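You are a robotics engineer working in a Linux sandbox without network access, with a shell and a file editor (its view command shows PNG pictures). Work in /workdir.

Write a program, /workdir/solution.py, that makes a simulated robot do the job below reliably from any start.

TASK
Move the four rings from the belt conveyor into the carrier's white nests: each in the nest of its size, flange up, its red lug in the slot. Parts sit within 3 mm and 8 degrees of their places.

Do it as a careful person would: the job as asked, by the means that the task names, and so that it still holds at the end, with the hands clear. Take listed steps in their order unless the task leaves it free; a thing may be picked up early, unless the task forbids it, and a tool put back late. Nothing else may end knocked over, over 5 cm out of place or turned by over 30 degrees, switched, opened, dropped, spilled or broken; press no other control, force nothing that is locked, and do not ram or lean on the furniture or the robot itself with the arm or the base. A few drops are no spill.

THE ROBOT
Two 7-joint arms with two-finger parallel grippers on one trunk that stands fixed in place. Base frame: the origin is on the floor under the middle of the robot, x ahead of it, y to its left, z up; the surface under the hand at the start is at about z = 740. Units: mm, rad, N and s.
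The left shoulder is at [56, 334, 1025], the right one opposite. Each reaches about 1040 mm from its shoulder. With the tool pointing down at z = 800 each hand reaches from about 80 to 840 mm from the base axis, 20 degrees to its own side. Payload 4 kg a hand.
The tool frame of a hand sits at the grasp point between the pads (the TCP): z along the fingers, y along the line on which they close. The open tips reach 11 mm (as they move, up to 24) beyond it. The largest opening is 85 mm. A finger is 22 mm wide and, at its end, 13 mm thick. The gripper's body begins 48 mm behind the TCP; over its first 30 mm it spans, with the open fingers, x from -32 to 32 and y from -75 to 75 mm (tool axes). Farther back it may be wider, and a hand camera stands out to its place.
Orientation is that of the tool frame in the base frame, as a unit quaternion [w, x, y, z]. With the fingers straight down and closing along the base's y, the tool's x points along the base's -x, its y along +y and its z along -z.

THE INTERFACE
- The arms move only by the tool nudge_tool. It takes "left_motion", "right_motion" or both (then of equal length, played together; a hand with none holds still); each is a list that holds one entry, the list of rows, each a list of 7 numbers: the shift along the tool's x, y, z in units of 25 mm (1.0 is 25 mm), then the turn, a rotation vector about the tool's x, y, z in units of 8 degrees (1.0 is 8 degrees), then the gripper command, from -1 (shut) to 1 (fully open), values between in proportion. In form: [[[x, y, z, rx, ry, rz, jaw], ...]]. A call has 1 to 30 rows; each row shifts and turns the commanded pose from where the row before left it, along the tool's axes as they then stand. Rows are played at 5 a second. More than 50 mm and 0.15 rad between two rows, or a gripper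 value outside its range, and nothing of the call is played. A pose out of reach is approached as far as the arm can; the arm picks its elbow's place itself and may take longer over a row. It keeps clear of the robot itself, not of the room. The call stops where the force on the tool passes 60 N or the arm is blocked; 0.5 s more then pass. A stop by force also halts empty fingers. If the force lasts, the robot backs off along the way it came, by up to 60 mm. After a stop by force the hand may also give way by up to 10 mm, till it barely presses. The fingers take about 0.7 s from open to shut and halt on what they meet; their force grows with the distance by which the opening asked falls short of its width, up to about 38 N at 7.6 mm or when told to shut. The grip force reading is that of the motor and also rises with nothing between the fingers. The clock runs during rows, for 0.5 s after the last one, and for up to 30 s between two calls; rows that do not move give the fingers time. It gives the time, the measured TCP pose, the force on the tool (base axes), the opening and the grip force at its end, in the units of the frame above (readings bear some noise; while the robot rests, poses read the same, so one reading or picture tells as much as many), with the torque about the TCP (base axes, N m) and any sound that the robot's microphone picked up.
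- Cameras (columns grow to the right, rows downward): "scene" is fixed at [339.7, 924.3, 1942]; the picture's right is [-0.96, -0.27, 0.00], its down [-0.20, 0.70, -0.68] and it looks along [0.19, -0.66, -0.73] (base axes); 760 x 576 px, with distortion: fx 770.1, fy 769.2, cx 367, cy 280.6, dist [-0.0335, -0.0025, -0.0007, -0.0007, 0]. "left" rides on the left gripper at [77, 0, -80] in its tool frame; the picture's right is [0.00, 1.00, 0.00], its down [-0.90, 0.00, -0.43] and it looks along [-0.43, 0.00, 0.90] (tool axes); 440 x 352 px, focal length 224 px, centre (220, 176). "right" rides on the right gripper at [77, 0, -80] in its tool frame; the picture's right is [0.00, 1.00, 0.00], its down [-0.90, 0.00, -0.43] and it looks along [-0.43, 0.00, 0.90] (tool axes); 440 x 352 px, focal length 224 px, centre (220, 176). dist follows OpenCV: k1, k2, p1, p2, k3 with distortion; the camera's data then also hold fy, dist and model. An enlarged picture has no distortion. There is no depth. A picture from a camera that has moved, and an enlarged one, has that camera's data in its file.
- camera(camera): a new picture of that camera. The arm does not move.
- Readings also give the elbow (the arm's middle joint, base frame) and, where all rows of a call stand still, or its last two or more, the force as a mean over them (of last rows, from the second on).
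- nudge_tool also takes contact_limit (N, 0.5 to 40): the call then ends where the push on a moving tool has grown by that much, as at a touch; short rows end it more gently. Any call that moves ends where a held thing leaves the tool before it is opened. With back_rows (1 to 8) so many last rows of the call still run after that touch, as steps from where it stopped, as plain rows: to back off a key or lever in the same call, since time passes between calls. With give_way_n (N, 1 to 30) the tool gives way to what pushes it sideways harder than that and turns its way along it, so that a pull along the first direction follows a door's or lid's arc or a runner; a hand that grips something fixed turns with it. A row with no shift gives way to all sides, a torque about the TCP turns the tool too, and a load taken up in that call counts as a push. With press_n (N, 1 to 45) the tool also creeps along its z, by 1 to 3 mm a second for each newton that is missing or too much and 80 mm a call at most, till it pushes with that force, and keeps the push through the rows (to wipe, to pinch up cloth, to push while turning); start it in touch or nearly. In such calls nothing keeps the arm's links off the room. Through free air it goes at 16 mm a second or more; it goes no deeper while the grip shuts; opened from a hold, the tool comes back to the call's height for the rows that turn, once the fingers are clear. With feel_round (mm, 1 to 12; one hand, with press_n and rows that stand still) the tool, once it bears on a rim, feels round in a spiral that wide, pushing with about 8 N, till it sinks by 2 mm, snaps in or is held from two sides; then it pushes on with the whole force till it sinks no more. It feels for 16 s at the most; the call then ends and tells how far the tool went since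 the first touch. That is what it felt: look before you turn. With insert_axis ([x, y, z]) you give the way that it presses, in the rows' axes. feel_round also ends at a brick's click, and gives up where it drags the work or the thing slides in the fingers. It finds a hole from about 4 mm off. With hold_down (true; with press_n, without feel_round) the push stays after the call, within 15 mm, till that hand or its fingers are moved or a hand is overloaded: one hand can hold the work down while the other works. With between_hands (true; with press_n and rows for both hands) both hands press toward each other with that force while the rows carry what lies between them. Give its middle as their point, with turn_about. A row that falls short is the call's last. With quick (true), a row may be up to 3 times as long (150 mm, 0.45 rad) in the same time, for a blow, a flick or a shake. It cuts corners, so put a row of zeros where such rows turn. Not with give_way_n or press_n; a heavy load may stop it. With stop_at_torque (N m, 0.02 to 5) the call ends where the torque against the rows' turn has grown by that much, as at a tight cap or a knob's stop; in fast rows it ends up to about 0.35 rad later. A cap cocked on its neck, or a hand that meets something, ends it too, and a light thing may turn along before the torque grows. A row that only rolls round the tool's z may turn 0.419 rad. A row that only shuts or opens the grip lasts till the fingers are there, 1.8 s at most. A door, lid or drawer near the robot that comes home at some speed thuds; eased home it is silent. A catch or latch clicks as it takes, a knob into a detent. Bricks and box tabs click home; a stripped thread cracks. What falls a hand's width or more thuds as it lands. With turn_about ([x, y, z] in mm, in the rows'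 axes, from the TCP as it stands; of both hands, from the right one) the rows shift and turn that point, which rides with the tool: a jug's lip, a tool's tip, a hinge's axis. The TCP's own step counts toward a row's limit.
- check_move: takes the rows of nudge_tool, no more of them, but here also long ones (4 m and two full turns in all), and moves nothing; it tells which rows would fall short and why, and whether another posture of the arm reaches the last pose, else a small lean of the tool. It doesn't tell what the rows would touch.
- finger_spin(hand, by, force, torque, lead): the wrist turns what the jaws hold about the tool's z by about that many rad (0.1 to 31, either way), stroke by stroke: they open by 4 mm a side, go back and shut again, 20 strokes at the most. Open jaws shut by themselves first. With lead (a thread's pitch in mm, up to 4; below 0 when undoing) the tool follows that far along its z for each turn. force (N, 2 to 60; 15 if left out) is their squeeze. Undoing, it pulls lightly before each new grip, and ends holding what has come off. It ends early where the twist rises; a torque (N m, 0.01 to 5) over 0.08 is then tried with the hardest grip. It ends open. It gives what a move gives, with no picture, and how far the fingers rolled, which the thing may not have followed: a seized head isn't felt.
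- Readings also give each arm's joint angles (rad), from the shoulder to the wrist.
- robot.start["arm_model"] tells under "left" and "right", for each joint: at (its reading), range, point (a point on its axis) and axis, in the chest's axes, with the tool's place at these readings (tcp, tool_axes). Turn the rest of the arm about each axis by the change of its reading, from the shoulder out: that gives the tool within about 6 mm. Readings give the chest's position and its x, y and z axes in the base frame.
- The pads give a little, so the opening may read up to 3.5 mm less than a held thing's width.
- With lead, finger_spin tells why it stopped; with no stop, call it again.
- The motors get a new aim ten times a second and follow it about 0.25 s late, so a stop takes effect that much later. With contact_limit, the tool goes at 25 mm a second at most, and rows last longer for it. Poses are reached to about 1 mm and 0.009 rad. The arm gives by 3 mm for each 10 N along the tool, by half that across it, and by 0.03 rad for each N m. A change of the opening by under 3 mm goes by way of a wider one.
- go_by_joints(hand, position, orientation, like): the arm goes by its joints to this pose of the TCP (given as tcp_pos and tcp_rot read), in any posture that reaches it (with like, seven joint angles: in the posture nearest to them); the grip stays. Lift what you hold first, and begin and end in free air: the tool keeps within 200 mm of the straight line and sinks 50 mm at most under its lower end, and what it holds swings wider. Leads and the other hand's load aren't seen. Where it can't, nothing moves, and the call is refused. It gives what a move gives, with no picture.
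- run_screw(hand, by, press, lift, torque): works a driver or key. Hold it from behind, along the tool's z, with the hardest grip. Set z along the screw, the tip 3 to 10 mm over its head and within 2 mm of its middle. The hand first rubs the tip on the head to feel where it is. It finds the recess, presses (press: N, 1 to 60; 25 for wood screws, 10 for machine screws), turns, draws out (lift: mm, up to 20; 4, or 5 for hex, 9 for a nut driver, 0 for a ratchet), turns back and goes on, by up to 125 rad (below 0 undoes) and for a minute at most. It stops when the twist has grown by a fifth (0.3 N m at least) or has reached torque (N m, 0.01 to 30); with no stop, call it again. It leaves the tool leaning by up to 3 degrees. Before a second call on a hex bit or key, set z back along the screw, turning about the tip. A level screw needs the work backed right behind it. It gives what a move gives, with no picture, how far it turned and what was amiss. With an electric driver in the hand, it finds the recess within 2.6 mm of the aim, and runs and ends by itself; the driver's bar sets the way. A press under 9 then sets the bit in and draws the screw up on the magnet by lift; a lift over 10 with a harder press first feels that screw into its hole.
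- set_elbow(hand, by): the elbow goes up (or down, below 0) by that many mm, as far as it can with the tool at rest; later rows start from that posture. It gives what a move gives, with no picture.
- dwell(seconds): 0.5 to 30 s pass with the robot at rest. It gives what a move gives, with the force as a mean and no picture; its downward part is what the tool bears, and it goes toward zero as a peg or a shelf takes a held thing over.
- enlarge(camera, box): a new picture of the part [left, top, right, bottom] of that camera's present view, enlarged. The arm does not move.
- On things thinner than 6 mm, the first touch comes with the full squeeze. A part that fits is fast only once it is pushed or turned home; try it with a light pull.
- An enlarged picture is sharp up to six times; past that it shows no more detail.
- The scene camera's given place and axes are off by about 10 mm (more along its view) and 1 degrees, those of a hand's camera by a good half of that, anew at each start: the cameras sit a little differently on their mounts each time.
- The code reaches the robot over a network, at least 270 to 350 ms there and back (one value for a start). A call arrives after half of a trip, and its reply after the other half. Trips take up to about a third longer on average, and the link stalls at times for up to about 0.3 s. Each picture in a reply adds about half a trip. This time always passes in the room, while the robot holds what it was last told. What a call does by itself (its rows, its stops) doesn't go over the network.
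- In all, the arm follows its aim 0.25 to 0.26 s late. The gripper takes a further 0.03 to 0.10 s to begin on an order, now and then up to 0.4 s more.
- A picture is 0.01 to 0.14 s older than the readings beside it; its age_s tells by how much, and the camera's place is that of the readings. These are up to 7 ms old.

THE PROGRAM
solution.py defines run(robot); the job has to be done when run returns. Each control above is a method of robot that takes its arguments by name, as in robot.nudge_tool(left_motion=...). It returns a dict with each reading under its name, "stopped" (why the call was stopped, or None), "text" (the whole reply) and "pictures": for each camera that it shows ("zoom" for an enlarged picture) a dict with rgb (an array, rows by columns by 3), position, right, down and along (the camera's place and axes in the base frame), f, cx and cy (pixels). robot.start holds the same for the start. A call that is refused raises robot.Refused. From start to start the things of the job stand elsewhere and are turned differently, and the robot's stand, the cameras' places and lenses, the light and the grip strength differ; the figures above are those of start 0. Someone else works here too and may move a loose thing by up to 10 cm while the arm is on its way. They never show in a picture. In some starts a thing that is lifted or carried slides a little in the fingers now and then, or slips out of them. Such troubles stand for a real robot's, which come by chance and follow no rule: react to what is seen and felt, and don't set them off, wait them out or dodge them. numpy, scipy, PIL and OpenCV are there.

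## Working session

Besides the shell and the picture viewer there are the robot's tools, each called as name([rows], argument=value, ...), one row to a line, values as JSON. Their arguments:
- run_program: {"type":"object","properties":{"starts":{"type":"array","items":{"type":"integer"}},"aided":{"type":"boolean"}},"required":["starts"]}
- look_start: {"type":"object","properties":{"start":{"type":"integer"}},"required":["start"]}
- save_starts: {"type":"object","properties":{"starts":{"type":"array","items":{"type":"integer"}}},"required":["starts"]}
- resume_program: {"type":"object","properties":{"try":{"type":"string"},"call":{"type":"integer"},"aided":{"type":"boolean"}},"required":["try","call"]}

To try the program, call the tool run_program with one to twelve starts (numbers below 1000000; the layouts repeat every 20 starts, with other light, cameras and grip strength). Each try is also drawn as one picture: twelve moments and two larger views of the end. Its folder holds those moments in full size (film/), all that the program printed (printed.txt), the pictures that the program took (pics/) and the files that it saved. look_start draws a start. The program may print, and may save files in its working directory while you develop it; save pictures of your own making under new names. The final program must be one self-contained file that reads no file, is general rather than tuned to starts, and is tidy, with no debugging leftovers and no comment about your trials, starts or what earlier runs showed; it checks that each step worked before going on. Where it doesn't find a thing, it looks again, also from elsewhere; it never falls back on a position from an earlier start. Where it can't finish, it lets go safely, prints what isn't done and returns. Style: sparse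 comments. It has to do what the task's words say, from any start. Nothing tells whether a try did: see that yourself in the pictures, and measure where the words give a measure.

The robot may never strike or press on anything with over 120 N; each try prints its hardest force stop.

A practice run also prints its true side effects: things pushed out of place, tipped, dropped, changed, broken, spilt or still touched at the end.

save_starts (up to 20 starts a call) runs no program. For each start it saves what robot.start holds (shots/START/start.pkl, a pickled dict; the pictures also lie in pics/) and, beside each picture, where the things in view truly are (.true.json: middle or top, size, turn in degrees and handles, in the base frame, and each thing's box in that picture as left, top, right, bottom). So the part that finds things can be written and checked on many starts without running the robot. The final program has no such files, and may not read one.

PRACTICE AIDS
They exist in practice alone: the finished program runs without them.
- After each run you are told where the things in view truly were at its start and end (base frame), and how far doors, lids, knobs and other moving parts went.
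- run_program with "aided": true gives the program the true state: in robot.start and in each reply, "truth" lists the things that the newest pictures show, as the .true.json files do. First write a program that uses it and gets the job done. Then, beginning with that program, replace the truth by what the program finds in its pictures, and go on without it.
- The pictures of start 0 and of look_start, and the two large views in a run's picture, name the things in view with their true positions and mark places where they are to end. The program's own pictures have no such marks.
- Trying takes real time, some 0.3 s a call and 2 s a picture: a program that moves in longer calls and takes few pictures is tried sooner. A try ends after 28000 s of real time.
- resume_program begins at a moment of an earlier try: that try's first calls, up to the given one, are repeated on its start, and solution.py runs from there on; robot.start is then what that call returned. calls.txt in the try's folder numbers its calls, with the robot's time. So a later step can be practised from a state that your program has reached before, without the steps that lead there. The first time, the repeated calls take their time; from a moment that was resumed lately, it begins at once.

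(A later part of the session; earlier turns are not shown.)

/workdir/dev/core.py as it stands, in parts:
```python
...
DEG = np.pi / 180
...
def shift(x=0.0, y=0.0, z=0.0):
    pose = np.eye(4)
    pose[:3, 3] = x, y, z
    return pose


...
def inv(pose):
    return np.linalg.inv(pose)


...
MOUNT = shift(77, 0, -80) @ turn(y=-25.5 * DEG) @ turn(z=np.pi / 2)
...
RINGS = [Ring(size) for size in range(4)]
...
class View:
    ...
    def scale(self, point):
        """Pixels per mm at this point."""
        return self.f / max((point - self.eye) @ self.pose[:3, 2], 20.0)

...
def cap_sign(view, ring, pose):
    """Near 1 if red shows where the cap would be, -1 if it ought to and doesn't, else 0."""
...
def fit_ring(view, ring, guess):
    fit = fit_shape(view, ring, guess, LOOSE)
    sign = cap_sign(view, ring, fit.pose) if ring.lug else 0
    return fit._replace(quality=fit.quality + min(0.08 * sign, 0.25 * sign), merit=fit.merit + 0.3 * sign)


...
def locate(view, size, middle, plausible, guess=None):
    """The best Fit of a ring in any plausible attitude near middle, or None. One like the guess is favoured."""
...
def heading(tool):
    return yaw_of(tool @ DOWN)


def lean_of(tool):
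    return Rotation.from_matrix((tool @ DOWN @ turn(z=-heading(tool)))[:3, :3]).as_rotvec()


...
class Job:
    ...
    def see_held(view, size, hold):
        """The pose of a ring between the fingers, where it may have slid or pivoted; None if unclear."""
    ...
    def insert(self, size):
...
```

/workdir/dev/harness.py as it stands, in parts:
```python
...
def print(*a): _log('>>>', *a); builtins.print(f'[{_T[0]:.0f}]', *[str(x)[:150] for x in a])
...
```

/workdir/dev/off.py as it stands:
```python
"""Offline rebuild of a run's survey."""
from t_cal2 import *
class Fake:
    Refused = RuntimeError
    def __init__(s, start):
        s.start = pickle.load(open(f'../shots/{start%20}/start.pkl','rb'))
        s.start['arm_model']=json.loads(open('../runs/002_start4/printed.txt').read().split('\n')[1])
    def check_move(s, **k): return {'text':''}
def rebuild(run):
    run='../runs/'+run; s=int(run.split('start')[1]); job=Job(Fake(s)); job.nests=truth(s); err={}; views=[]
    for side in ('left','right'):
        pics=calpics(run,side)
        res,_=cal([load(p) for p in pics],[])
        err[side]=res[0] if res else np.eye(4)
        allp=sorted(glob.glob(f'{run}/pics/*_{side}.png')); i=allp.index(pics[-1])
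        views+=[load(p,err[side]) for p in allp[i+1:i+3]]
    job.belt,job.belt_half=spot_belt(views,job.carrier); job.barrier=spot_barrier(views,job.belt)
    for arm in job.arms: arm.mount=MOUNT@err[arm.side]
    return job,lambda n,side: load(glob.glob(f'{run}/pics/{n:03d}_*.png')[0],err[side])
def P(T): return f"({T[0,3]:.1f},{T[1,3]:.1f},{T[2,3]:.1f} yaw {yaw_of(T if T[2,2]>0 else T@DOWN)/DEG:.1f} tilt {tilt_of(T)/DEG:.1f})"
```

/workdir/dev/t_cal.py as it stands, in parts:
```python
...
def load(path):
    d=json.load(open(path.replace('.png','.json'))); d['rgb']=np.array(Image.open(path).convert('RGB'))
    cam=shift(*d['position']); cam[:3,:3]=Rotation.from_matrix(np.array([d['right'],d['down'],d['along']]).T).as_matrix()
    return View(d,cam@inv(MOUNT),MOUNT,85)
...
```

View /tmp/m.png

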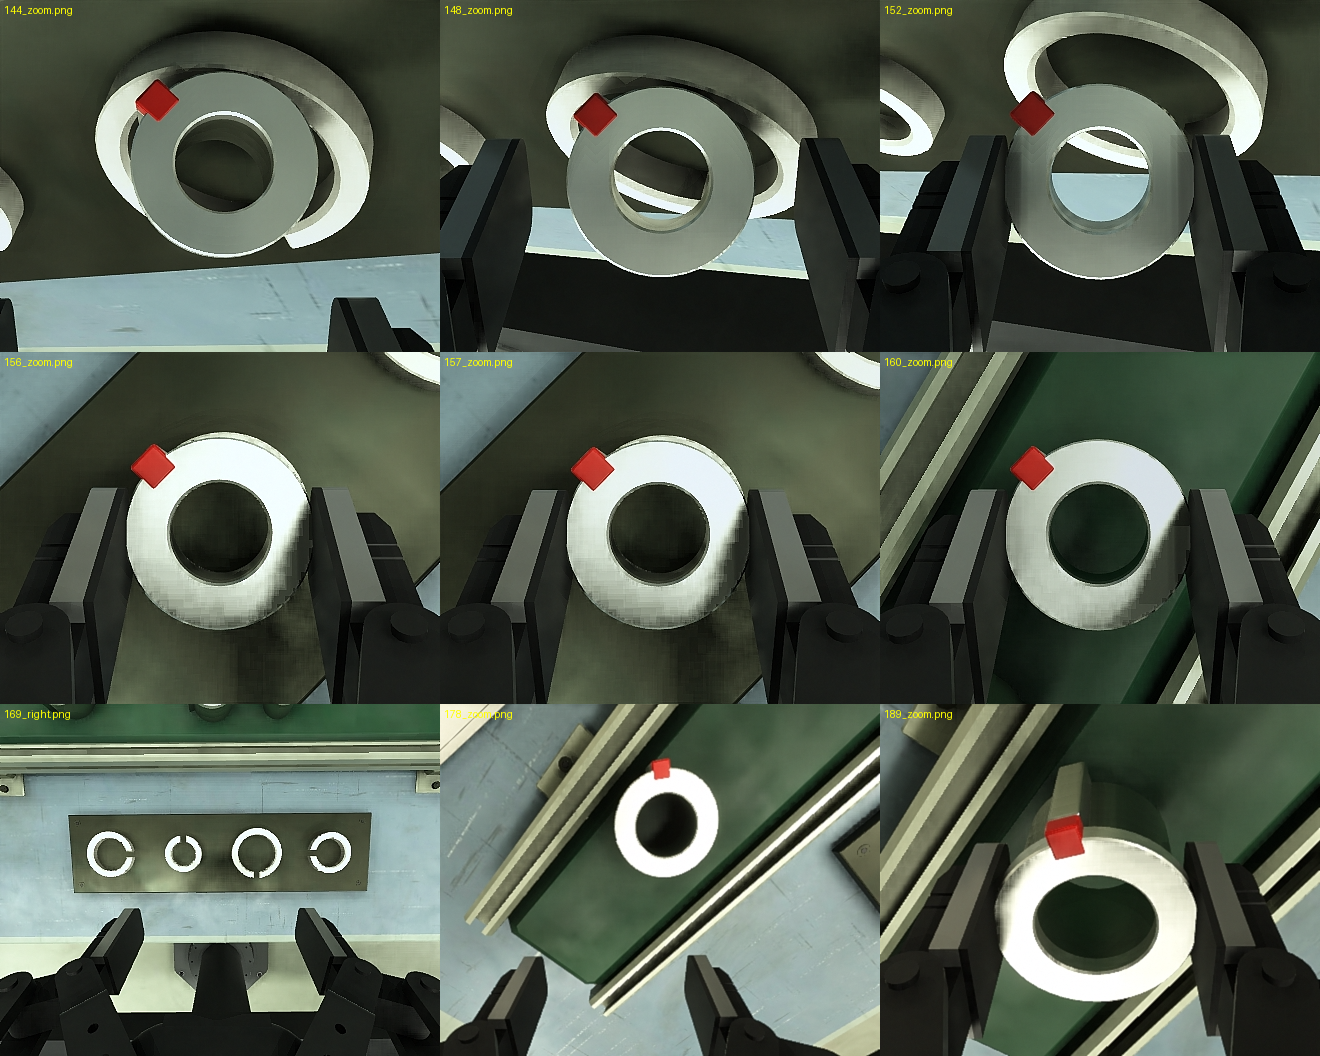

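run_program(starts=[824,825,826,827,828,829,830,831,832,833,834,835])

```text
start 824: the program ran to its end; ended at 353 s after 135 calls; force stops 0; side effects: none; picture: runs/044_start824/film.png
truly, at the start (base frame, mm): smallest lugged ring middle [604.0, -167.0, 817.0], turned 145.0 degrees; small lugged ring middle [624.0, 288.0, 817.0], turned 52.0 degrees; large lugged ring middle [620.0, 103.0, 817.0], turned -150.0 degrees; largest lugged ring middle [613.0, 2.0, 817.0], turned 93.0 degrees; nest carrier middle [455.0, 0.0, 751.0], turned -90.0 degrees
truly, at the end (base frame, mm): smallest lugged ring middle [457.0, 50.0, 769.0], turned 0.0 degrees; small lugged ring middle [455.0, -148.0, 769.0], turned 90.0 degrees; large lugged ring middle [455.0, 149.0, 769.0], turned -90.0 degrees; largest lugged ring middle [453.0, -50.0, 769.0], turned 180.0 degrees; nest carrier middle [455.0, 0.0, 751.0], turned -90.0 degrees
All four rings are in their nests.

start 825: the program ran to its end; ended at 301 s after 131 calls; force stops 0; side effects: none; picture: runs/044_start825/film.png
truly, at the start (base frame, mm): smallest lugged ring middle [596.0, -224.0, 817.0], turned -125.0 degrees; small lugged ring middle [600.0, 125.0, 817.0], turned -87.0 degrees; large lugged ring middle [637.0, -122.0, 817.0], turned 86.0 degrees; largest lugged ring middle [609.0, -27.0, 817.0], turned 129.0 degrees; nest carrier middle [455.0, -50.0, 751.0], turned -90.0 degrees; leaflet middle [837.0, 76.0, 873.0], turned -98.0 degrees
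truly, at the end (base frame, mm): smallest lugged ring middle [457.0, 0.0, 769.0], turned -1.0 degrees; small lugged ring middle [455.0, -198.0, 769.0], turned 90.0 degrees; large lugged ring middle [456.0, 99.0, 769.0], turned -91.0 degrees; largest lugged ring middle [454.0, -100.0, 769.0], turned 180.0 degrees; nest carrier middle [455.0, -50.0, 751.0], turned -90.0 degrees
All four rings are in their nests.

start 826: the program ran to its end; ended at 354 s after 137 calls; force stops 0; side effects: none; picture: runs/044_start826/film.png
truly, at the start (base frame, mm): smallest lugged ring middle [598.0, -184.0, 817.0], turned 78.0 degrees; small lugged ring middle [610.0, 260.0, 817.0], turned 23.0 degrees; large lugged ring middle [614.0, -295.0, 817.0], turned 135.0 degrees; largest lugged ring middle [625.0, 33.0, 817.0], turned -57.0 degrees; nest carrier middle [455.0, 50.0, 751.0], turned -90.0 degrees
truly, at the end (base frame, mm): smallest lugged ring middle [457.0, 100.0, 769.0], turned 0.0 degrees; small lugged ring middle [456.0, -98.0, 769.0], turned 90.0 degrees; large lugged ring middle [455.0, 199.0, 769.0], turned -90.0 degrees; largest lugged ring middle [454.0, 1.0, 769.0], turned 180.0 degrees; nest carrier middle [455.0, 50.0, 751.0], turned -90.0 degrees
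All four rings are in their nests.

start 827: the program ran to its end; ended at 367 s after 142 calls; force stops 0; side effects: none; picture: runs/044_start827/film.png
truly, at the start (base frame, mm): smallest lugged ring middle [603.0, -66.0, 817.0], turned 141.0 degrees; small lugged ring middle [628.0, 278.0, 817.0], turned -100.0 degrees; large lugged ring middle [635.0, -194.0, 817.0], turned -132.0 degrees; largest lugged ring middle [614.0, 167.0, 817.0], turned -94.0 degrees; nest carrier middle [455.0, -50.0, 751.0], turned -90.0 degrees
truly, at the end (base frame, mm): smallest lugged ring middle [457.0, 0.0, 769.0], turned 0.0 degrees; small lugged ring middle [456.0, -199.0, 769.0], turned 91.0 degrees; large lugged ring middle [455.0, 98.0, 769.0], turned -91.0 degrees; largest lugged ring middle [453.0, -100.0, 769.0], turned -179.0 degrees; nest carrier middle [455.0, -50.0, 751.0], turned -90.0 degrees
All four rings are in their nests.

start 828: the program ran to its end; ended at 476 s after 212 calls; force stops 0; side effects: none; picture: runs/044_start828/film.png
truly, at the start (base frame, mm): smallest lugged ring middle [702.0, -268.0, 817.0], turned -178.0 degrees; small lugged ring middle [709.0, 43.0, 817.0], turned -25.0 degrees; large lugged ring middle [724.0, -46.0, 817.0], turned -25.0 degrees; largest lugged ring middle [725.0, 283.0, 817.0], turned -73.0 degrees; nest carrier middle [555.0, 50.0, 751.0], turned -90.0 degrees
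truly, at the end (base frame, mm): smallest lugged ring middle [556.0, 100.0, 769.0], turned 1.0 degrees; small lugged ring middle [555.0, -99.0, 769.0], turned 91.0 degrees; large lugged ring middle [555.0, 198.0, 769.0], turned -90.0 degrees; largest lugged ring middle [553.0, 1.0, 769.0], turned 180.0 degrees; nest carrier middle [555.0, 50.0, 751.0], turned -90.0 degrees
smallest ring: the right hand doesn't get there
smallest ring: there is no place to take it to with this grip
large ring: its nest isn't to be seen
All four rings are in their nests.

start 829: the program ran to its end; ended at 718 s after 276 calls; force stops 0; side effects: none; picture: runs/044_start829/film.png
truly, at the start (base frame, mm): smallest lugged ring middle [591.0, -174.0, 817.0], turned -51.0 degrees; small lugged ring middle [554.0, 294.0, 817.0], turned -161.0 degrees; large lugged ring middle [571.0, -56.0, 817.0], turned -82.0 degrees; largest lugged ring middle [574.0, 138.0, 817.0], turned -50.0 degrees; nest carrier middle [405.0, 0.0, 751.0], turned -90.0 degrees; two-way radio middle [830.0, -200.0, 832.0], turned -80.0 degrees; leaflet middle [852.0, 173.0, 873.0], turned -90.0 degrees
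truly, at the end (base frame, mm): smallest lugged ring middle [406.0, 50.0, 769.0], turned 0.0 degrees; small lugged ring middle [405.0, -149.0, 769.0], turned 91.0 degrees; large lugged ring middle [406.0, 149.0, 769.0], turned -91.0 degrees; largest lugged ring middle [403.0, -49.0, 769.0], turned -180.0 degrees; nest carrier middle [405.0, 0.0, 751.0], turned -90.0 degrees
large ring: it slipped out of the fingers
large ring: it isn't where it was put down
largest ring: it slipped out of the fingers
All four rings are in their nests.

start 830: the program ran to its end; ended at 602 s after 221 calls; force stops 0; side effects: none; picture: runs/044_start830/film.png
truly, at the start (base frame, mm): smallest lugged ring middle [666.0, -196.0, 817.0], turned 168.0 degrees; small lugged ring middle [651.0, 175.0, 817.0], turned -19.0 degrees; large lugged ring middle [678.0, -36.0, 817.0], turned 127.0 degrees; largest lugged ring middle [681.0, 273.0, 817.0], turned 54.0 degrees; nest carrier middle [505.0, 0.0, 751.0], turned -90.0 degrees
truly, at the end (base frame, mm): smallest lugged ring middle [507.0, 50.0, 769.0], turned 0.0 degrees; small lugged ring middle [505.0, -149.0, 769.0], turned 90.0 degrees; large lugged ring middle [505.0, 150.0, 769.0], turned -90.0 degrees; largest lugged ring middle [503.0, -50.0, 769.0], turned 179.0 degrees; nest carrier middle [505.0, 0.0, 751.0], turned -90.0 degrees
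smallest ring: it slides in the fingers
smallest ring: it slipped out of the fingers
smallest ring: there is no place to take it to with this grip
smallest ring: there is no place to take it to with this grip
smallest ring: there is no place to take it to with this grip
smallest ring: there is no place to take it to with this grip
All four rings are in their nests.

start 831: the program ran to its end; ended at 336 s after 134 calls; force stops 0; side effects: none; picture: runs/044_start831/film.png
truly, at the start (base frame, mm): smallest lugged ring middle [720.0, -413.0, 817.0], turned 7.0 degrees; small lugged ring middle [729.0, 75.0, 817.0], turned -150.0 degrees; large lugged ring middle [722.0, -280.0, 817.0], turned -73.0 degrees; largest lugged ring middle [719.0, -55.0, 817.0], turned -69.0 degrees; nest carrier middle [555.0, -100.0, 751.0], turned -90.0 degrees
truly, at the end (base frame, mm): smallest lugged ring middle [556.0, -50.0, 769.0], turned 0.0 degrees; small lugged ring middle [554.0, -249.0, 769.0], turned 90.0 degrees; large lugged ring middle [556.0, 49.0, 769.0], turned -90.0 degrees; largest lugged ring middle [553.0, -151.0, 769.0], turned -180.0 degrees; nest carrier middle [555.0, -100.0, 751.0], turned -90.0 degrees
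All four rings are in their nests.

start 832: the program ran to its end; ended at 308 s after 134 calls; force stops 0; side effects: none; picture: runs/044_start832/film.png
truly, at the start (base frame, mm): smallest lugged ring middle [639.0, -289.0, 817.0], turned -154.0 degrees; small lugged ring middle [601.0, 119.0, 817.0], turned 25.0 degrees; large lugged ring middle [626.0, -195.0, 817.0], turned -18.0 degrees; largest lugged ring middle [633.0, -79.0, 818.0], turned 25.0 degrees; nest carrier middle [455.0, -100.0, 751.0], turned -90.0 degrees; leaflet middle [823.0, 103.0, 873.0], turned -100.0 degrees; two-way radio middle [880.0, -300.0, 832.0], turned -80.0 degrees
truly, at the end (base frame, mm): smallest lugged ring middle [457.0, -50.0, 769.0], turned 0.0 degrees; small lugged ring middle [455.0, -249.0, 769.0], turned 91.0 degrees; large lugged ring middle [455.0, 48.0, 769.0], turned -91.0 degrees; largest lugged ring middle [454.0, -150.0, 769.0], turned -180.0 degrees; nest carrier middle [455.0, -100.0, 751.0], turned -90.0 degrees
All four rings are in their nests.

start 833: the program ran to its end; ended at 329 s after 142 calls; force stops 0; side effects: none; picture: runs/044_start833/film.png
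truly, at the start (base frame, mm): smallest lugged ring middle [559.0, -158.0, 817.0], turned -175.0 degrees; small lugged ring middle [564.0, 188.0, 817.0], turned 133.0 degrees; large lugged ring middle [552.0, -83.0, 817.0], turned 138.0 degrees; largest lugged ring middle [569.0, 82.0, 817.0], turned 110.0 degrees; nest carrier middle [405.0, 0.0, 751.0], turned -90.0 degrees; leaflet middle [819.0, 138.0, 873.0], turned -95.0 degrees
truly, at the end (base frame, mm): smallest lugged ring middle [407.0, 51.0, 769.0], turned 0.0 degrees; small lugged ring middle [405.0, -148.0, 769.0], turned 90.0 degrees; large lugged ring middle [404.0, 148.0, 769.0], turned -90.0 degrees; largest lugged ring middle [404.0, -50.0, 769.0], turned -180.0 degrees; nest carrier middle [405.0, 0.0, 751.0], turned -90.0 degrees
All four rings are in their nests.

start 834: the program ran to its end; ended at 300 s after 130 calls; force stops 0; side effects: none; picture: runs/044_start834/film.png
truly, at the start (base frame, mm): smallest lugged ring middle [631.0, -375.0, 817.0], turned -28.0 degrees; small lugged ring middle [611.0, 259.0, 817.0], turned -103.0 degrees; large lugged ring middle [636.0, -219.0, 817.0], turned -173.0 degrees; largest lugged ring middle [619.0, -54.0, 817.0], turned -52.0 degrees; nest carrier middle [455.0, -50.0, 751.0], turned -90.0 degrees; leaflet middle [841.0, 88.0, 873.0], turned -83.0 degrees; two-way radio middle [880.0, -250.0, 832.0], turned -80.0 degrees
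truly, at the end (base frame, mm): smallest lugged ring middle [456.0, 0.0, 769.0], turned 0.0 degrees; small lugged ring middle [455.0, -199.0, 769.0], turned 90.0 degrees; large lugged ring middle [455.0, 99.0, 769.0], turned -90.0 degrees; largest lugged ring middle [453.0, -100.0, 769.0], turned -180.0 degrees; nest carrier middle [455.0, -50.0, 751.0], turned -90.0 degrees
All four rings are in their nests.

start 835: the program ran to its end; ended at 321 s after 126 calls; force stops 0; side effects: none; picture: runs/044_start835/film.png
truly, at the start (base frame, mm): smallest lugged ring middle [551.0, -382.0, 817.0], turned 160.0 degrees; small lugged ring middle [569.0, 100.0, 817.0], turned -168.0 degrees; large lugged ring middle [555.0, -148.0, 817.0], turned -150.0 degrees; largest lugged ring middle [579.0, -33.0, 817.0], turned 148.0 degrees; leaflet middle [782.0, 181.0, 873.0], turned -93.0 degrees; nest carrier middle [405.0, -50.0, 751.0], turned -90.0 degrees; two-way radio middle [830.0, -250.0, 832.0], turned -80.0 degrees
truly, at the end (base frame, mm): smallest lugged ring middle [407.0, 0.0, 769.0], turned 0.0 degrees; small lugged ring middle [405.0, -198.0, 769.0], turned 90.0 degrees; large lugged ring middle [405.0, 99.0, 769.0], turned -89.0 degrees; largest lugged ring middle [403.0, -100.0, 769.0], turned 180.0 degrees; nest carrier middle [405.0, -50.0, 751.0], turned -90.0 degrees
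All four rings are in their nests.
```

```bash
cd /workdir/runs/044_start828; awk '{printf "%s:%s:%s ", $1,$2,substr($4,1,3)}' calls.txt | cut -c1-1500 | fold -w 200; echo; ls pics | grep png | sed 's/.png//' | head -50| tr '\n' ' '; ls . film
```

```text
1:6.8:nud 2:9.4:nud 3:9.7:cam 4:14.3:nud 5:14.6:cam 6:19.8:nud 7:20.1:cam 8:25.6:nud 9:25.9:cam 10:26.3:enl 11:27.3:enl 12:30.3:nud 13:30.6:cam 14:33.3:nud 15:38.5:nud 16:38.8:cam 17:43.3:nud 18:43.6:
cam 19:48.3:nud 20:48.5:cam 21:53.2:nud 22:53.5:cam 23:53.9:enl 24:54.9:enl 25:56.3:enl 26:59.4:nud 27:59.7:cam 28:62.7:nud 29:67.1:nud 30:67.4:cam 31:68.7:enl 32:69.2:enl 33:69.8:enl 34:70.3:enl 35:7
7.0:nud 36:81.0:nud 37:81.3:cam 38:81.8:enl 39:82.6:enl 40:94.5:nud 41:94.8:cam 42:95.2:enl 43:96.8:che 44:98.0:nud 45:99.5:nud 46:99.8:enl 47:102.0:nud 48:103.3:nud 49:103.6:enl 50:110.0:che 51:129.3
:nud 52:132.1:nud 53:132.4:enl 54:143.8:nud 55:145.0:nud 56:146.2:nud 57:146.4:enl 58:147.4:che 59:147.9:che 60:148.3:che 61:148.7:che 62:149.1:che 63:149.5:che 64:149.9:che 65:150.4:che 66:151.6:nud 
67:153.3:nud 68:154.7:nud 69:155.9:nud 70:157.5:nud 71:158.5:nud 72:159.5:nud 73:160.5:nud 74:171.8:go_ 75:172.8:nud 76:177.2:nud 77:177.5:cam 78:182.6:enl 79:191.5:nud 80:191.8:cam 81:192.2:enl 82:19
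3.2:che 83:194.4:nud 84:197.0:nud 85:197.3:enl 86:199.3:nud 87:201.5:nud 88:201.8:enl 89:202.5:che 90:205.3:nud 91:205.6:enl 92:207.5:nud 93:207.8:enl 94:215.2:nud 95:215.5:enl 96:223.4:nud 97:225.2:n
ud 98:225.5:enl 99:229.2:nud 100:229.4:cam 101:229.9:enl 102:237.2:che 103:239.2:nud 104:242.3:nud 105:242.6:enl 106:244.0:nud 107:245.6:nud 108:247.2:nud 109:247.5:enl 110:254.1:che 111:268.4:nud 112
:268.7:enl 113:271.0:nud 114:271.3:enl 115:273.4:nud 116:273.7:enl 117:275.2:nud 118:275.5:enl 119:2

000_left 000_right 000_scene 004_left 007_left 010_left 013_left 014_zoom 015_zoom 017_left 022_right 024_right 027_right 029_right 031_zoom 032_zoom 033_zoom 036_right 040_left 041_zoom 042_zoom 043_zoom 044_zoom 048_right 049_zoom 050_zoom 054_right 055_zoom 059_zoom 063_zoom 069_zoom 074_zoom 097_left 098_zoom 101_left 102_zoom 107_zoom 110_zoom 114_zoom 116_zoom 118_zoom 122_zoom 124_left 125_zoom 130_zoom 134_zoom 139_zoom 141_zoom 143_zoom 145_zoom .:
calls.txt
film
film.png
pics
printed.txt
solution.py

film:
00_0s.png
01_20s.png
02_48s.png
03_67s.png
04_100s.png
05_144s.png
06_183s.png
07_224s.png
08_284s.png
09_337s.png
10_421s.png
11_476s.png
```

View /workdir/runs/044_start828/film.png

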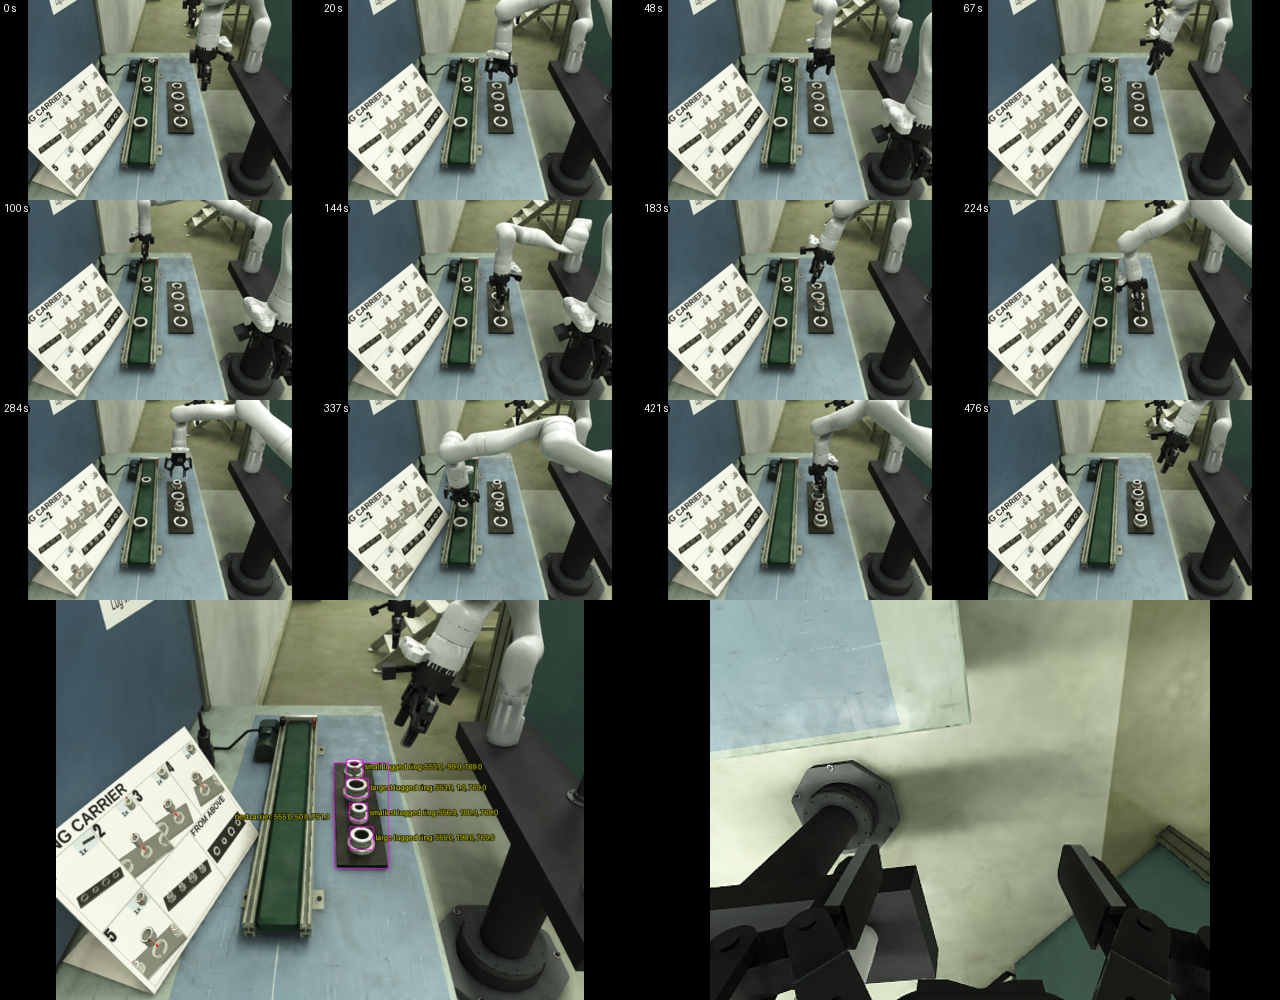

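```bash
cd /workdir/dev; python3 - <<'E'
from PIL import Image
import glob
r='/workdir/runs/044_start828/'
ims=[Image.open(r+'film/04_100s.png'),Image.open(r+'film/05_144s.png')]
print(ims[0].size)
z=[Image.open(glob.glob(r+f'pics/{n:03d}_*.png')[0]).resize((440,352)) for n in (49,50,55,63,69,74)]
W=1320
im=Image.new('RGB',(W,500+704))
for i,t in enumerate(ims): im.paste(t.convert('RGB').resize((660,500)),(660*i,0))
for i,t in enumerate(z): im.paste(t.convert('RGB'),(440*(i%3),500+352*(i//3)))
im.save('/tmp/m.png')
E
cat > /tmp/pp.py <<'E'
import sys,json,glob,numpy as np
sys.path.insert(0,'/workdir/dev')
from core import *
run=sys.argv[1]
for n in sys.argv[2:]:
    p=glob.glob(f'/workdir/runs/{run}/pics/{int(n):03d}_*.json')[0]
    j=json.load(open(p))
    cam=shift(*j['position']); cam[:3,:3]=np.array([j['right'],j['down'],j['along']]).T
    T=cam@inv(MOUNT)
    print(p.split('/')[-1],np.round(T[:3,3]),'heading',round(heading(T)/DEG),'lean',np.round(lean_of(T)/DEG),'z',np.round(T[:3,2],2))
E
python3 /tmp/pp.py 044_start828 48 54 59 63 69 74
```

```text
(640, 400)
048_right.json [ 701. -270.  873.] heading -133 lean [-0. -0.  0.] z [ 0. -0. -1.]
054_right.json [ 740. -303.  880.] heading -5 lean [-0.  0.  0.] z [-0. -0. -1.]
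059_zoom.json [ 740. -304.  851.] heading -5 lean [1. 0. 0.] z [-0.    0.01 -1.  ]
063_zoom.json [ 740. -302.  863.] heading -5 lean [ 1.  0. -0.] z [-0.    0.01 -1.  ]
069_zoom.json [553.  98. 832.] heading -91 lean [-0. -0. -0.] z [ 0.01 -0.   -1.  ]
074_zoom.json [554. 102. 820.] heading -164 lean [-0. -0. -0.] z [ 0.   -0.01 -1.  ]
```

View /tmp/m.png

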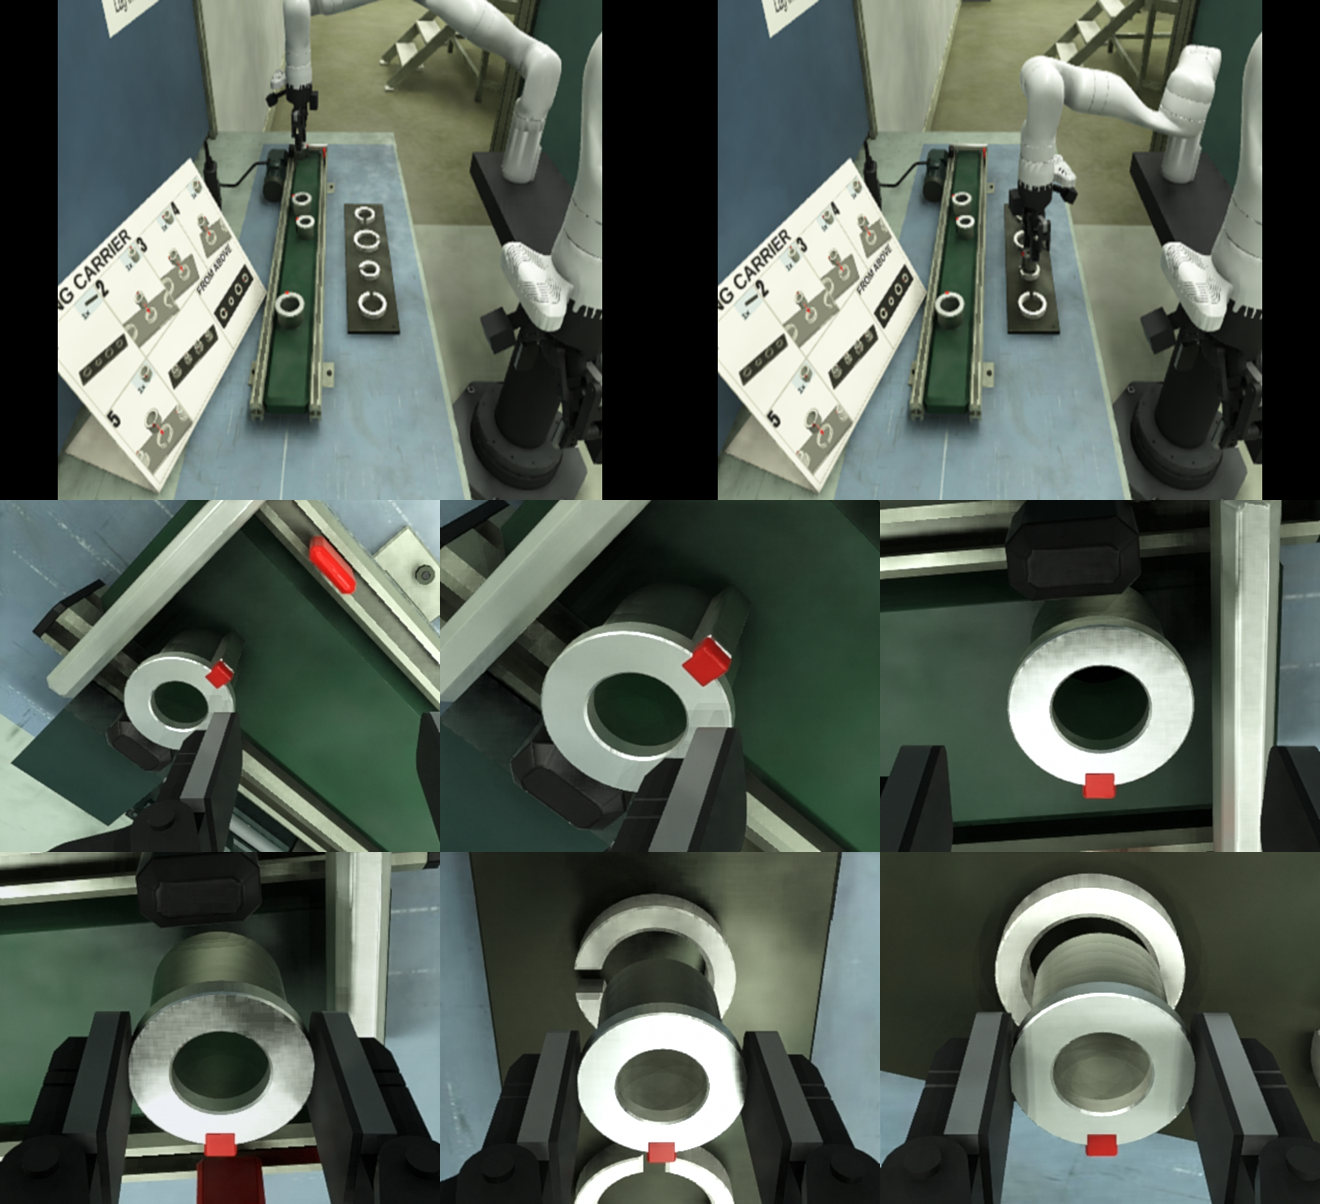

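```bash
cd /workdir/dev; sed -n '/^def cap_spots/,$p' p1_vision.py
```

```text
def cap_spots(view):
    """Places that could be the red caps of rings standing on the belt."""
    caps = [(view.point_at(pixel, BELT + RING_HEIGHT - 0.8), area) for pixel, area in view.red_spots]
    return [cap for cap, area in caps
            if 12 < area / view.scale(cap) ** 2 < 130 and np.linalg.norm(cap - view.eye) < 450]


def spot_rings(view):
    """Rings that stand flange up on the belt, as {size: Fit}."""
    top, found = BELT + RING_HEIGHT, []
    for cap, (size, ring) in itertools.product(cap_spots(view), enumerate(RINGS)):
        fit = best_fit(view, ring, on_cap(ring, YAWS, [cap]), (4, 4, 2, 0.015, 0.015, 0.15), 2)
        if fit.quality > 0.55 and abs(fit.pose[2, 3] - top) < 12:
            found.append((size, fit))
    chosen = {}
    for size, fit in sorted(found, key=lambda item: abs(item[1].pose[2, 3] - top) / 100 - item[1].quality):
        if size not in chosen and all(apart(fit.pose, other.pose) > 25 for other in chosen.values()):
            chosen[size] = fit
    return chosen


LOOSE = (8, 8, 8, 0.2, 0.2, 0.1)
PITCH = 1.5
RIM = 28
SLOPES = 16


@functools.lru_cache(maxsize=64)
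def outlines(size, distance):
    """A ring's edges from every side: its attitudes, and each edge point's slope, row and column."""
    attitudes, lengths, marks = [], [], []
    for polar in np.arange(0, 181, 10) * DEG:
        tipped = turn(y=-polar) @ shift(*-MIDDLE)
        points, tangents = BUSHES[size].edges(apply(inv(tipped), [0, 0, distance]))
        ends = [apply(tipped, points + along * tangents) for along in (0, 1)]
        start, end = ((p[:, 0] + 1j * p[:, 1]) * distance / (distance - p[:, 2]) for p in ends)
        length = np.cumsum(shares(np.c_[start.real, start.imag]))
        picked = np.searchsorted(length, (np.arange(72) + 0.5) / 72 * length[-1])
        picked = picked[np.argsort(abs(np.sin(np.angle(end - start)[picked])))]
        for spin in np.linspace(0, 2 * np.pi, max(round(36 * np.sin(polar)), 1), endpoint=False):
            spots, slopes = start[picked] * np.exp(1j * spin) / PITCH, np.angle(end - start)[picked] + spin
            attitudes.append(turn(z=spin) @ tipped)
            lengths.append(length[-1])
            marks.append([np.round(slopes / np.pi * SLOPES) % SLOPES, spots.imag + RIM, spots.real + RIM])
    marks = np.moveaxis(np.clip(np.round(marks), 0, 2 * RIM).astype(int), 1, 0)
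    return np.array(attitudes), np.float32(lengths / np.mean(lengths)), marks


def scan(view, size, middle, span, keep=1):
    """The likeliest poses, in any attitude, of a ring within span of middle, as [(merit, pose)]."""
    sight = view.eye - middle
    distance = np.linalg.norm(sight)
    frame = shift(*middle) @ turn(z=np.arctan2(sight[1], sight[0])) @ turn(y=np.arccos(sight[2] / distance))
    half = round(span / PITCH)
    ticks = (np.arange(2 * (2 * (half + RIM) + 1)) - 2 * (half + RIM) - 0.5) * PITCH / 2
    pixels = view.project(apply(frame, np.stack([*np.meshgrid(ticks, ticks), np.zeros((len(ticks),) * 2)], -1)))
    scale = view.f / distance
    source = cv2.GaussianBlur(view.rgb, (0, 0), 0.35 * scale) if scale > 1.5 else view.rgb
    patch = cv2.remap(source, pixels.astype(np.float32), None, cv2.INTER_LINEAR, borderMode=cv2.BORDER_REPLICATE)
    patch = cv2.GaussianBlur(patch, (0, 0), 0.8)
    field = ((cv2.Sobel(patch, -1, 0, 1) / 8 - 1j * cv2.Sobel(patch, -1, 1, 0) / 8) ** 2).mean(2)
    strength = np.sqrt(abs(field)) + 1e-3
    field *= view.shows(pixels) * (view.sample(view.explained, pixels) == 0) / (strength * (strength + 4))
    field = field.reshape(len(ticks) // 2, 2, -1, 2).mean((1, 3))
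    maps = np.array([cv2.GaussianBlur((field * np.exp(-2j * np.pi * k / SLOPES)).real, (0, 0), 0.6)
                     for k in range(SLOPES)])
    windows = sliding_window_view((100 * maps).astype(np.int8), (2 * half + 1,) * 2, (1, 2))
    attitudes, lengths, marks = outlines(size, round(1.12 ** round(np.log(distance) / np.log(1.12))))
    thirds = windows[tuple(marks)].reshape(len(attitudes), 3, 24, -1).sum(2, dtype=np.int16)
    merit = (thirds.sum(1, dtype=np.int16) + 3 * thirds.min(1)) * (lengths[:, None] ** 0.4 / 14400)
    found = []
    for i in np.argsort(-merit.max(1)):
        row, column = divmod(merit[i].argmax(), 2 * half + 1)
        pose = frame @ shift((column - half) * PITCH, (row - half) * PITCH) @ attitudes[i]
        if all(pose[:3, 2] @ other[:3, 2] < 0.98 or apart(pose, other) > 6 for _, other in found):
            found.append((merit[i].max(), pose))
            if len(found) == keep:
                break
    return found


def cap_sign(view, ring, pose):
    """Near 1 if red shows where the cap would be, -1 if it ought to and doesn't, else 0."""
    cap = apply(pose, ring.cap)
    pixel, scale = view.project(cap), view.scale(cap)
    miss = min((np.linalg.norm(spot - pixel) / scale for spot, area in view.red_spots
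                if 4 < area / scale ** 2 < 200), default=np.inf)
    if miss < 5:
        return 1 - miss / 8
    return -float(view.shows(pixel) and view.ray(pixel) @ pose[:3, 2] < -0.3)


def find_lug(view, ring, pose):
    """The best Fit of the lugged ring for a pose whose turn about the ring's axis is unknown."""
    def evidence(turned):
        points, tangents = ring.edges(apply(inv(turned), view.eye), ring.rib)
        pixels, normals = view.trace(apply(turned, points), tangents @ turned[:3, :3].T)
        strength = view.edge_strength(pixels, normals, 0.6 * view.scale(pose[:3, 3]))[view.shows(pixels)]
        return (strength / (strength + 5) - 0.45).sum() / 10 + 2 * cap_sign(view, ring, turned)

    merits = np.array([evidence(pose @ yaw) for yaw in YAWS])
    peaks = [i for i in np.argsort(-merits) if merits[i] == maximum_filter(merits, 7, mode="wrap")[i]]
    return max((fit_ring(view, ring, pose @ YAWS[i]) for i in peaks[:3]), key=merit_of)


def fit_ring(view, ring, guess):
    fit = fit_shape(view, ring, guess, LOOSE)
    sign = cap_sign(view, ring, fit.pose) if ring.lug else 0
    return fit._replace(quality=fit.quality + min(0.08 * sign, 0.25 * sign), merit=fit.merit + 0.3 * sign)


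def polish(view, ring, fit, tries):
    """Shake a fit and refine it again, to get it off neighbouring edges."""
    chance = np.random.default_rng(0)
    for _ in range(tries):
        depth = chance.normal(0, 0.025) * (fit.pose[:3, 3] - view.eye)
        wobble = shift(*MIDDLE) @ turn(*chance.normal(0, (0.13, 0.13, 0.03))) @ shift(*-MIDDLE)
        fit = max(fit, fit_ring(view, ring, shift(*depth) @ fit.pose @ wobble), key=merit_of)
    return fit


def alike(a, b):
    return a[:3, 2] @ b[:3, 2] > 0.93 and np.linalg.norm(apply(a, MIDDLE) - apply(b, MIDDLE)) < 9


def locate(view, size, middle, plausible, guess=None):
    """The best Fit of a ring in any plausible attitude near middle, or None. One like the guess is favoured."""
    ring, bush, fits = RINGS[size], BUSHES[size], []
    if guess is not None:
        fits.append(polish(view, ring, fit_ring(view, ring, guess), 5))
        if fits[0].quality > 0.82 and plausible(fits[0].pose):
            return fits[0]
    seeds = [pose for depth in (0.92, 1, 1.08)
             for _, pose in scan(view, size, view.eye + depth * (middle - view.eye), 20, 14)]
    rough = []
    for fit in sorted((fit_shape(view, bush, pose, LOOSE, 3.5) for pose in seeds), key=merit_of, reverse=True):
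        rough += [] if any(alike(fit.pose, other.pose) for other in rough) else [fit]
    rough = sorted((polish(view, bush, fit, 6) for fit in rough[:8]), key=merit_of, reverse=True)
    rough = [fit.pose for fit in rough if plausible(fit.pose)][:3] + [fit.pose for fit in fits]
    fits += [polish(view, ring, find_lug(view, ring, pose), 6) for pose in rough]
    for i, fit in enumerate(fits):
        if guess is not None and alike(fit.pose, guess):
            fits[i] = fit._replace(merit=fit.merit + 0.25 + 0.1 * (angle_between(fit.pose, guess) < 15 * DEG))
    return max((fit for fit in fits if plausible(fit.pose)), key=merit_of, default=None)


def level(view, size, pose):
    """The pose set square on a floor, if the picture bears that out."""
    ring, flipped = RINGS[size], DOWN if pose[2, 2] < 0 else np.eye(4)
    if tilt_of(pose @ flipped) > 7 * DEG:
        return pose
    best, needed = pose, fit_shape(view, ring, pose, LOOSE).quality - 0.08
    for floor in (TABLE, PLATE, NEST_TOP, BELT):
        z = floor + RING_HEIGHT * (pose[2, 2] > 0)
        if abs(z - pose[2, 3]) < 10:
            guess = upright(*view.point_at(view.project(pose[:3, 3]), z), yaw_of(pose @ flipped)) @ flipped
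            fit = fit_shape(view, ring, guess, (3, 3, 0.05, 0.001, 0.001, 0.1))
            if fit.quality > needed:
                best, needed = upright(*fit.pose[:2, 3], z, yaw_of(fit.pose @ flipped)) @ flipped, fit.quality
    return best


def spot_belt(views, carrier):
    """The green belt that runs beside the carrier: its frame (y along it) and half its length."""
    def greenness(frame, across, along):
        points = apply(frame, corners(across, along, [0])).reshape(len(across), len(along), 3)
        pixels = [view.project(points) for view in views]
        shown = np.array([view.shows(p) for view, p in zip(views, pixels)])
        levels = np.array([view.sample(green, p) for view, green, p in zip(views, greens, pixels)])
        return (levels * shown).sum(0) / np.maximum(shown.sum(0), 1)

    greens = [np.clip((v.rgb[..., 1] - v.rgb[..., ::2].max(2)) / (v.rgb[..., 1] + 15), 0, 0.2) for v in views]
    across, along = np.arange(50.0, 330), np.arange(-700.0, 700, 5)
    edges = np.r_[[-1] * 9, 0, 0, [1] * 9, np.zeros(52), [1] * 9, 0, 0, [-1] * 9] / 18
    found = []
    for angle in np.arange(-8, 8.1, 0.25) * DEG:
        frame = at_height(carrier, BELT) @ turn(z=angle)
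        contrast = np.convolve(greenness(frame, across, along[::4]).sum(1) * 20, edges, "same")
        found.append((contrast.max(), frame @ shift(x=across[contrast.argmax()] - 0.5)))
    contrast, frame = max(found, key=lambda item: item[0])
    profile = greenness(frame, (-30, 0, 30, -42, 42), along)
    on_belt = along[np.convolve(profile[:3].max(0) - profile[3:].mean(0) > 0.06, np.ones(5), "same") > 3]
    if contrast < 20 or len(on_belt) < 60:
        return None
    return frame @ shift(y=(on_belt[0] + on_belt[-1]) / 2), (on_belt[-1] - on_belt[0]) / 2


def spot_barrier(views, belt):
    """How far along the belt the light barrier's red reflector stands, or None. It is larger than a ring's cap."""
    found = [(np.inf, None)]
    for view in views:
        for pixel, area in view.red_spots:
            place = view.point_at(pixel, BELT + 16)
            x, y, _ = apply(inv(belt), place)
            if abs(abs(x) - 46) < 14 and area / view.scale(place) ** 2 > 115:
                found.append((np.linalg.norm(place - view.eye), y))
    return min(found, key=lambda item: item[0])[1]
```

```bash
cd /workdir/dev; cat t_cal2.py | head -40; cat > /tmp/a.py <<'E'
import sys; sys.path.insert(0,'/workdir/dev')
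from off import *
job,pic=rebuild('044_start828')
prev=None
for n in (55,59,63,69):
    v=pic(n,'right')
    T=v.tool
    print(n,'tool',P(T),[(np.round(s),round(a/v.scale(T[:3,3])**2)) for s,a in v.red_spots])
    if n==55:
        fit=locate(v,0,np.array([740,-303,817.]),lambda p:True); print(P(fit.pose),fit.quality); ring=fit.pose
        continue
    if n==59: hold=inv(ring)@T
    exp=T@inv(hold)
    f=fit_ring(v,RINGS[0],exp); print('  direct',P(f.pose),round(f.quality,2),round(f.merit,2),cap_sign(v,RINGS[0],f.pose))
    seen=Job.see_held(v,0,hold); f=fit_ring(v,RINGS[0],seen); print('  seen',P(seen),round(f.quality,2),round(f.merit,2),cap_sign(v,RINGS[0],f.pose))
    hold=inv(seen)@T
E
python3 /tmp/a.py
```

```text
import sys, json, glob, re, numpy as np, pickle
import core
from core import *
from PIL import Image
np.set_printoptions(precision=1,suppress=True,linewidth=200)
CAR={}
for s in range(20):
    for c in ('scene','left','right'):
        for t in json.load(open(f'../shots/{s}/pics/000_{c}.true.json'))['things']:
            if t['name']=='nest carrier': CAR[s]=t['centre']
def truth(s):
    c=CAR[s%20]; return {k:upright(c[0],c[1]+(50,-150,150,-50)[k],NEST_TOP,(0,90,-90,180)[k]*DEG) for k in range(4)}
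def load(path,err=np.eye(4)):
    d=json.load(open(path.replace('.png','.json'))); d['rgb']=np.array(Image.open(path).convert('RGB'))
    cam=shift(*d['position']); cam[:3,:3]=Rotation.from_matrix(np.array([d['right'],d['down'],d['along']]).T).as_matrix()
    return View(d,cam@inv(MOUNT),MOUNT@err,85)
def calpics(run,side):
    out=[]
    for p in sorted(glob.glob(f'{run}/pics/*_{side}.png'))[1:22]:
        d=json.load(open(p.replace('.png','.json')))
        if abs(d['along'][2]+0.903)<0.015 and abs(d['position'][2]-982)<7: out.append(p)
    return out[:3]
ls=core.least_squares; last={}
def spy(f,x):
    r=ls(f,x); last['rms']=round(float(np.sqrt(np.mean(r.fun**2))),2); last['max']=round(float(abs(r.x).max()),1); return r
core.least_squares=spy
def cal(views,pool):
    S=[(v,spot_nests(v)) for v in views]
    pool+=[g for _,G in S for g in G]
    nests=rank_nests(pool)
    S=[(v,fit_nests(v,G,nests)) for v,G in S]
    S=[(v,f) for v,f in S if len(f)>1]
    return (calibrate(S,nests) if len(S)>1 else None),''.join(str(len(f)) for _,f in S)
def false(pool,T): return [(g.pose[:2,3].round().tolist(),round(float(g.quality),2)) for g in pool if not any(agree(g.pose,t) for t in T.values())]
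if __name__=='__main__':
    part=int(sys.argv[1]); rng=np.random.default_rng(part)
    for run in sorted(glob.glob('../runs/02[5-8]_*'))[part::2]:
        s=int(run.split('start')[1]); T=truth(s); errs={k:np.eye(4) for k in ('left','right')}; out=f'{s}'
        for stress in (0,1):
            pool=[g for side in errs for g in spot_nests(load(f'{run}/pics/000_{side}.png',errs[side]))]
55 tool (739.7,-303.4,879.9 yaw -5.0 tilt 179.8) [(array([219., 286.]), 16)]
(739.7,-303.4,832.0 yaw 174.5 tilt 0.4) 0.9368322065884223
59 tool (740.4,-304.1,851.0 yaw -5.4 tilt 179.2) [(array([221., 301.]), 24), (array([301., 347.]), 18), (array([263., 345.]), 0), (array([264., 349.]), 0)]
  direct (738.7,-304.2,834.2 yaw 174.9 tilt 0.6) 0.84 1.6 0.8796349293999505
  seen (738.6,-304.2,834.1 yaw 174.9 tilt 0.6) 0.84 1.6 0.8786770333701333
63 tool (740.1,-302.5,863.4 yaw -5.4 tilt 179.2) [(array([228., 322.]), 115), (array([295., 303.]), 19)]
  direct (738.5,-302.3,846.4 yaw 175.5 tilt 0.2) 0.62 1.26 -1.0
  seen (738.5,-302.3,846.4 yaw 175.6 tilt 0.2) 0.62 1.26 -1.0
69 tool (553.3,98.3,832.0 yaw -90.6 tilt 179.6) [(array([221., 301.]), 19)]
  direct (553.2,99.8,815.0 yaw 88.8 tilt 0.2) 0.83 1.62 0.899079158582607
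  seen (553.2,99.8,815.0 yaw 88.6 tilt 0.2) 0.84 1.64 0.8977757759395062
```

```bash
cd /workdir/runs/044_start830; awk '{printf "%s:%s ", $1,substr($4,1,3)}' calls.txt | cut -c250-1400 | fold -w 200; echo; ls pics | grep png | sed 's/.png//' | sed -n 22,70p| tr '\n' ' '
```

```text
 38:nud 39:enl 40:nud 41:nud 42:enl 43:nud 44:nud 45:nud 46:nud 47:nud 48:cam 49:enl 50:nud 51:cam 52:enl 53:che 54:nud 55:nud 56:enl 57:nud 58:nud 59:nud 60:enl 61:che 62:nud 63:nud 64:nud 65:nud 66:
nud 67:nud 68:cam 69:enl 70:nud 71:cam 72:enl 73:che 74:nud 75:nud 76:enl 77:nud 78:nud 79:enl 80:enl 81:nud 82:nud 83:nud 84:nud 85:nud 86:cam 87:enl 88:nud 89:cam 90:enl 91:che 92:nud 93:nud 94:enl 
95:nud 96:nud 97:enl 98:enl 99:nud 100:nud 101:nud 102:nud 103:nud 104:cam 105:enl 106:nud 107:cam 108:enl 109:che 110:nud 111:nud 112:enl 113:nud 114:nud 115:enl 116:che 117:nud 118:enl 119:che 120:n
ud 121:nud 122:nud 123:nud 124:enl 125:nud 126:nud 127:cam 128:enl 129:che 130:nud 131:nud 132:enl 133:nud 134:nud 135:enl 136:che 137:nud 138:enl 139:nud 140:enl 141:nud 142:enl 143:nud 144:nud 145:e
nl 146:nud 147:cam 148:enl 149:che 150:nud 151:nud 152:enl 153:nud 154:nud 155:enl 156:che 157:nud 158:enl 159:nud 160:enl 161:nud 162:enl 163:nud 164:enl 165:nud 166:nud 167:enl 168:nud 169:nud 170:c
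am 171:enl 172:che 173:nud 174:nud 175:enl 176:nud 177:nud 178:enl 179:che 180:nud 181:enl 182:nud 183:enl 184:nud 185:enl 186:nud 187:nud 188:enl 189:

043_zoom 046_right 047_zoom 052_zoom 056_zoom 064_right 065_zoom 068_right 069_zoom 073_zoom 078_zoom 089_right 090_zoom 093_right 094_zoom 098_zoom 102_zoom 103_zoom 110_right 111_zoom 114_right 115_zoom 120_zoom 124_zoom 125_zoom 132_right 133_zoom 136_right 137_zoom 141_zoom 144_zoom 148_zoom 155_zoom 159_left 160_zoom 165_zoom 168_zoom 172_zoom 174_zoom 176_zoom 180_zoom 182_left 183_zoom 187_zoom 191_zoom 194_zoom 196_zoom 199_zoom 201_zoom 
```

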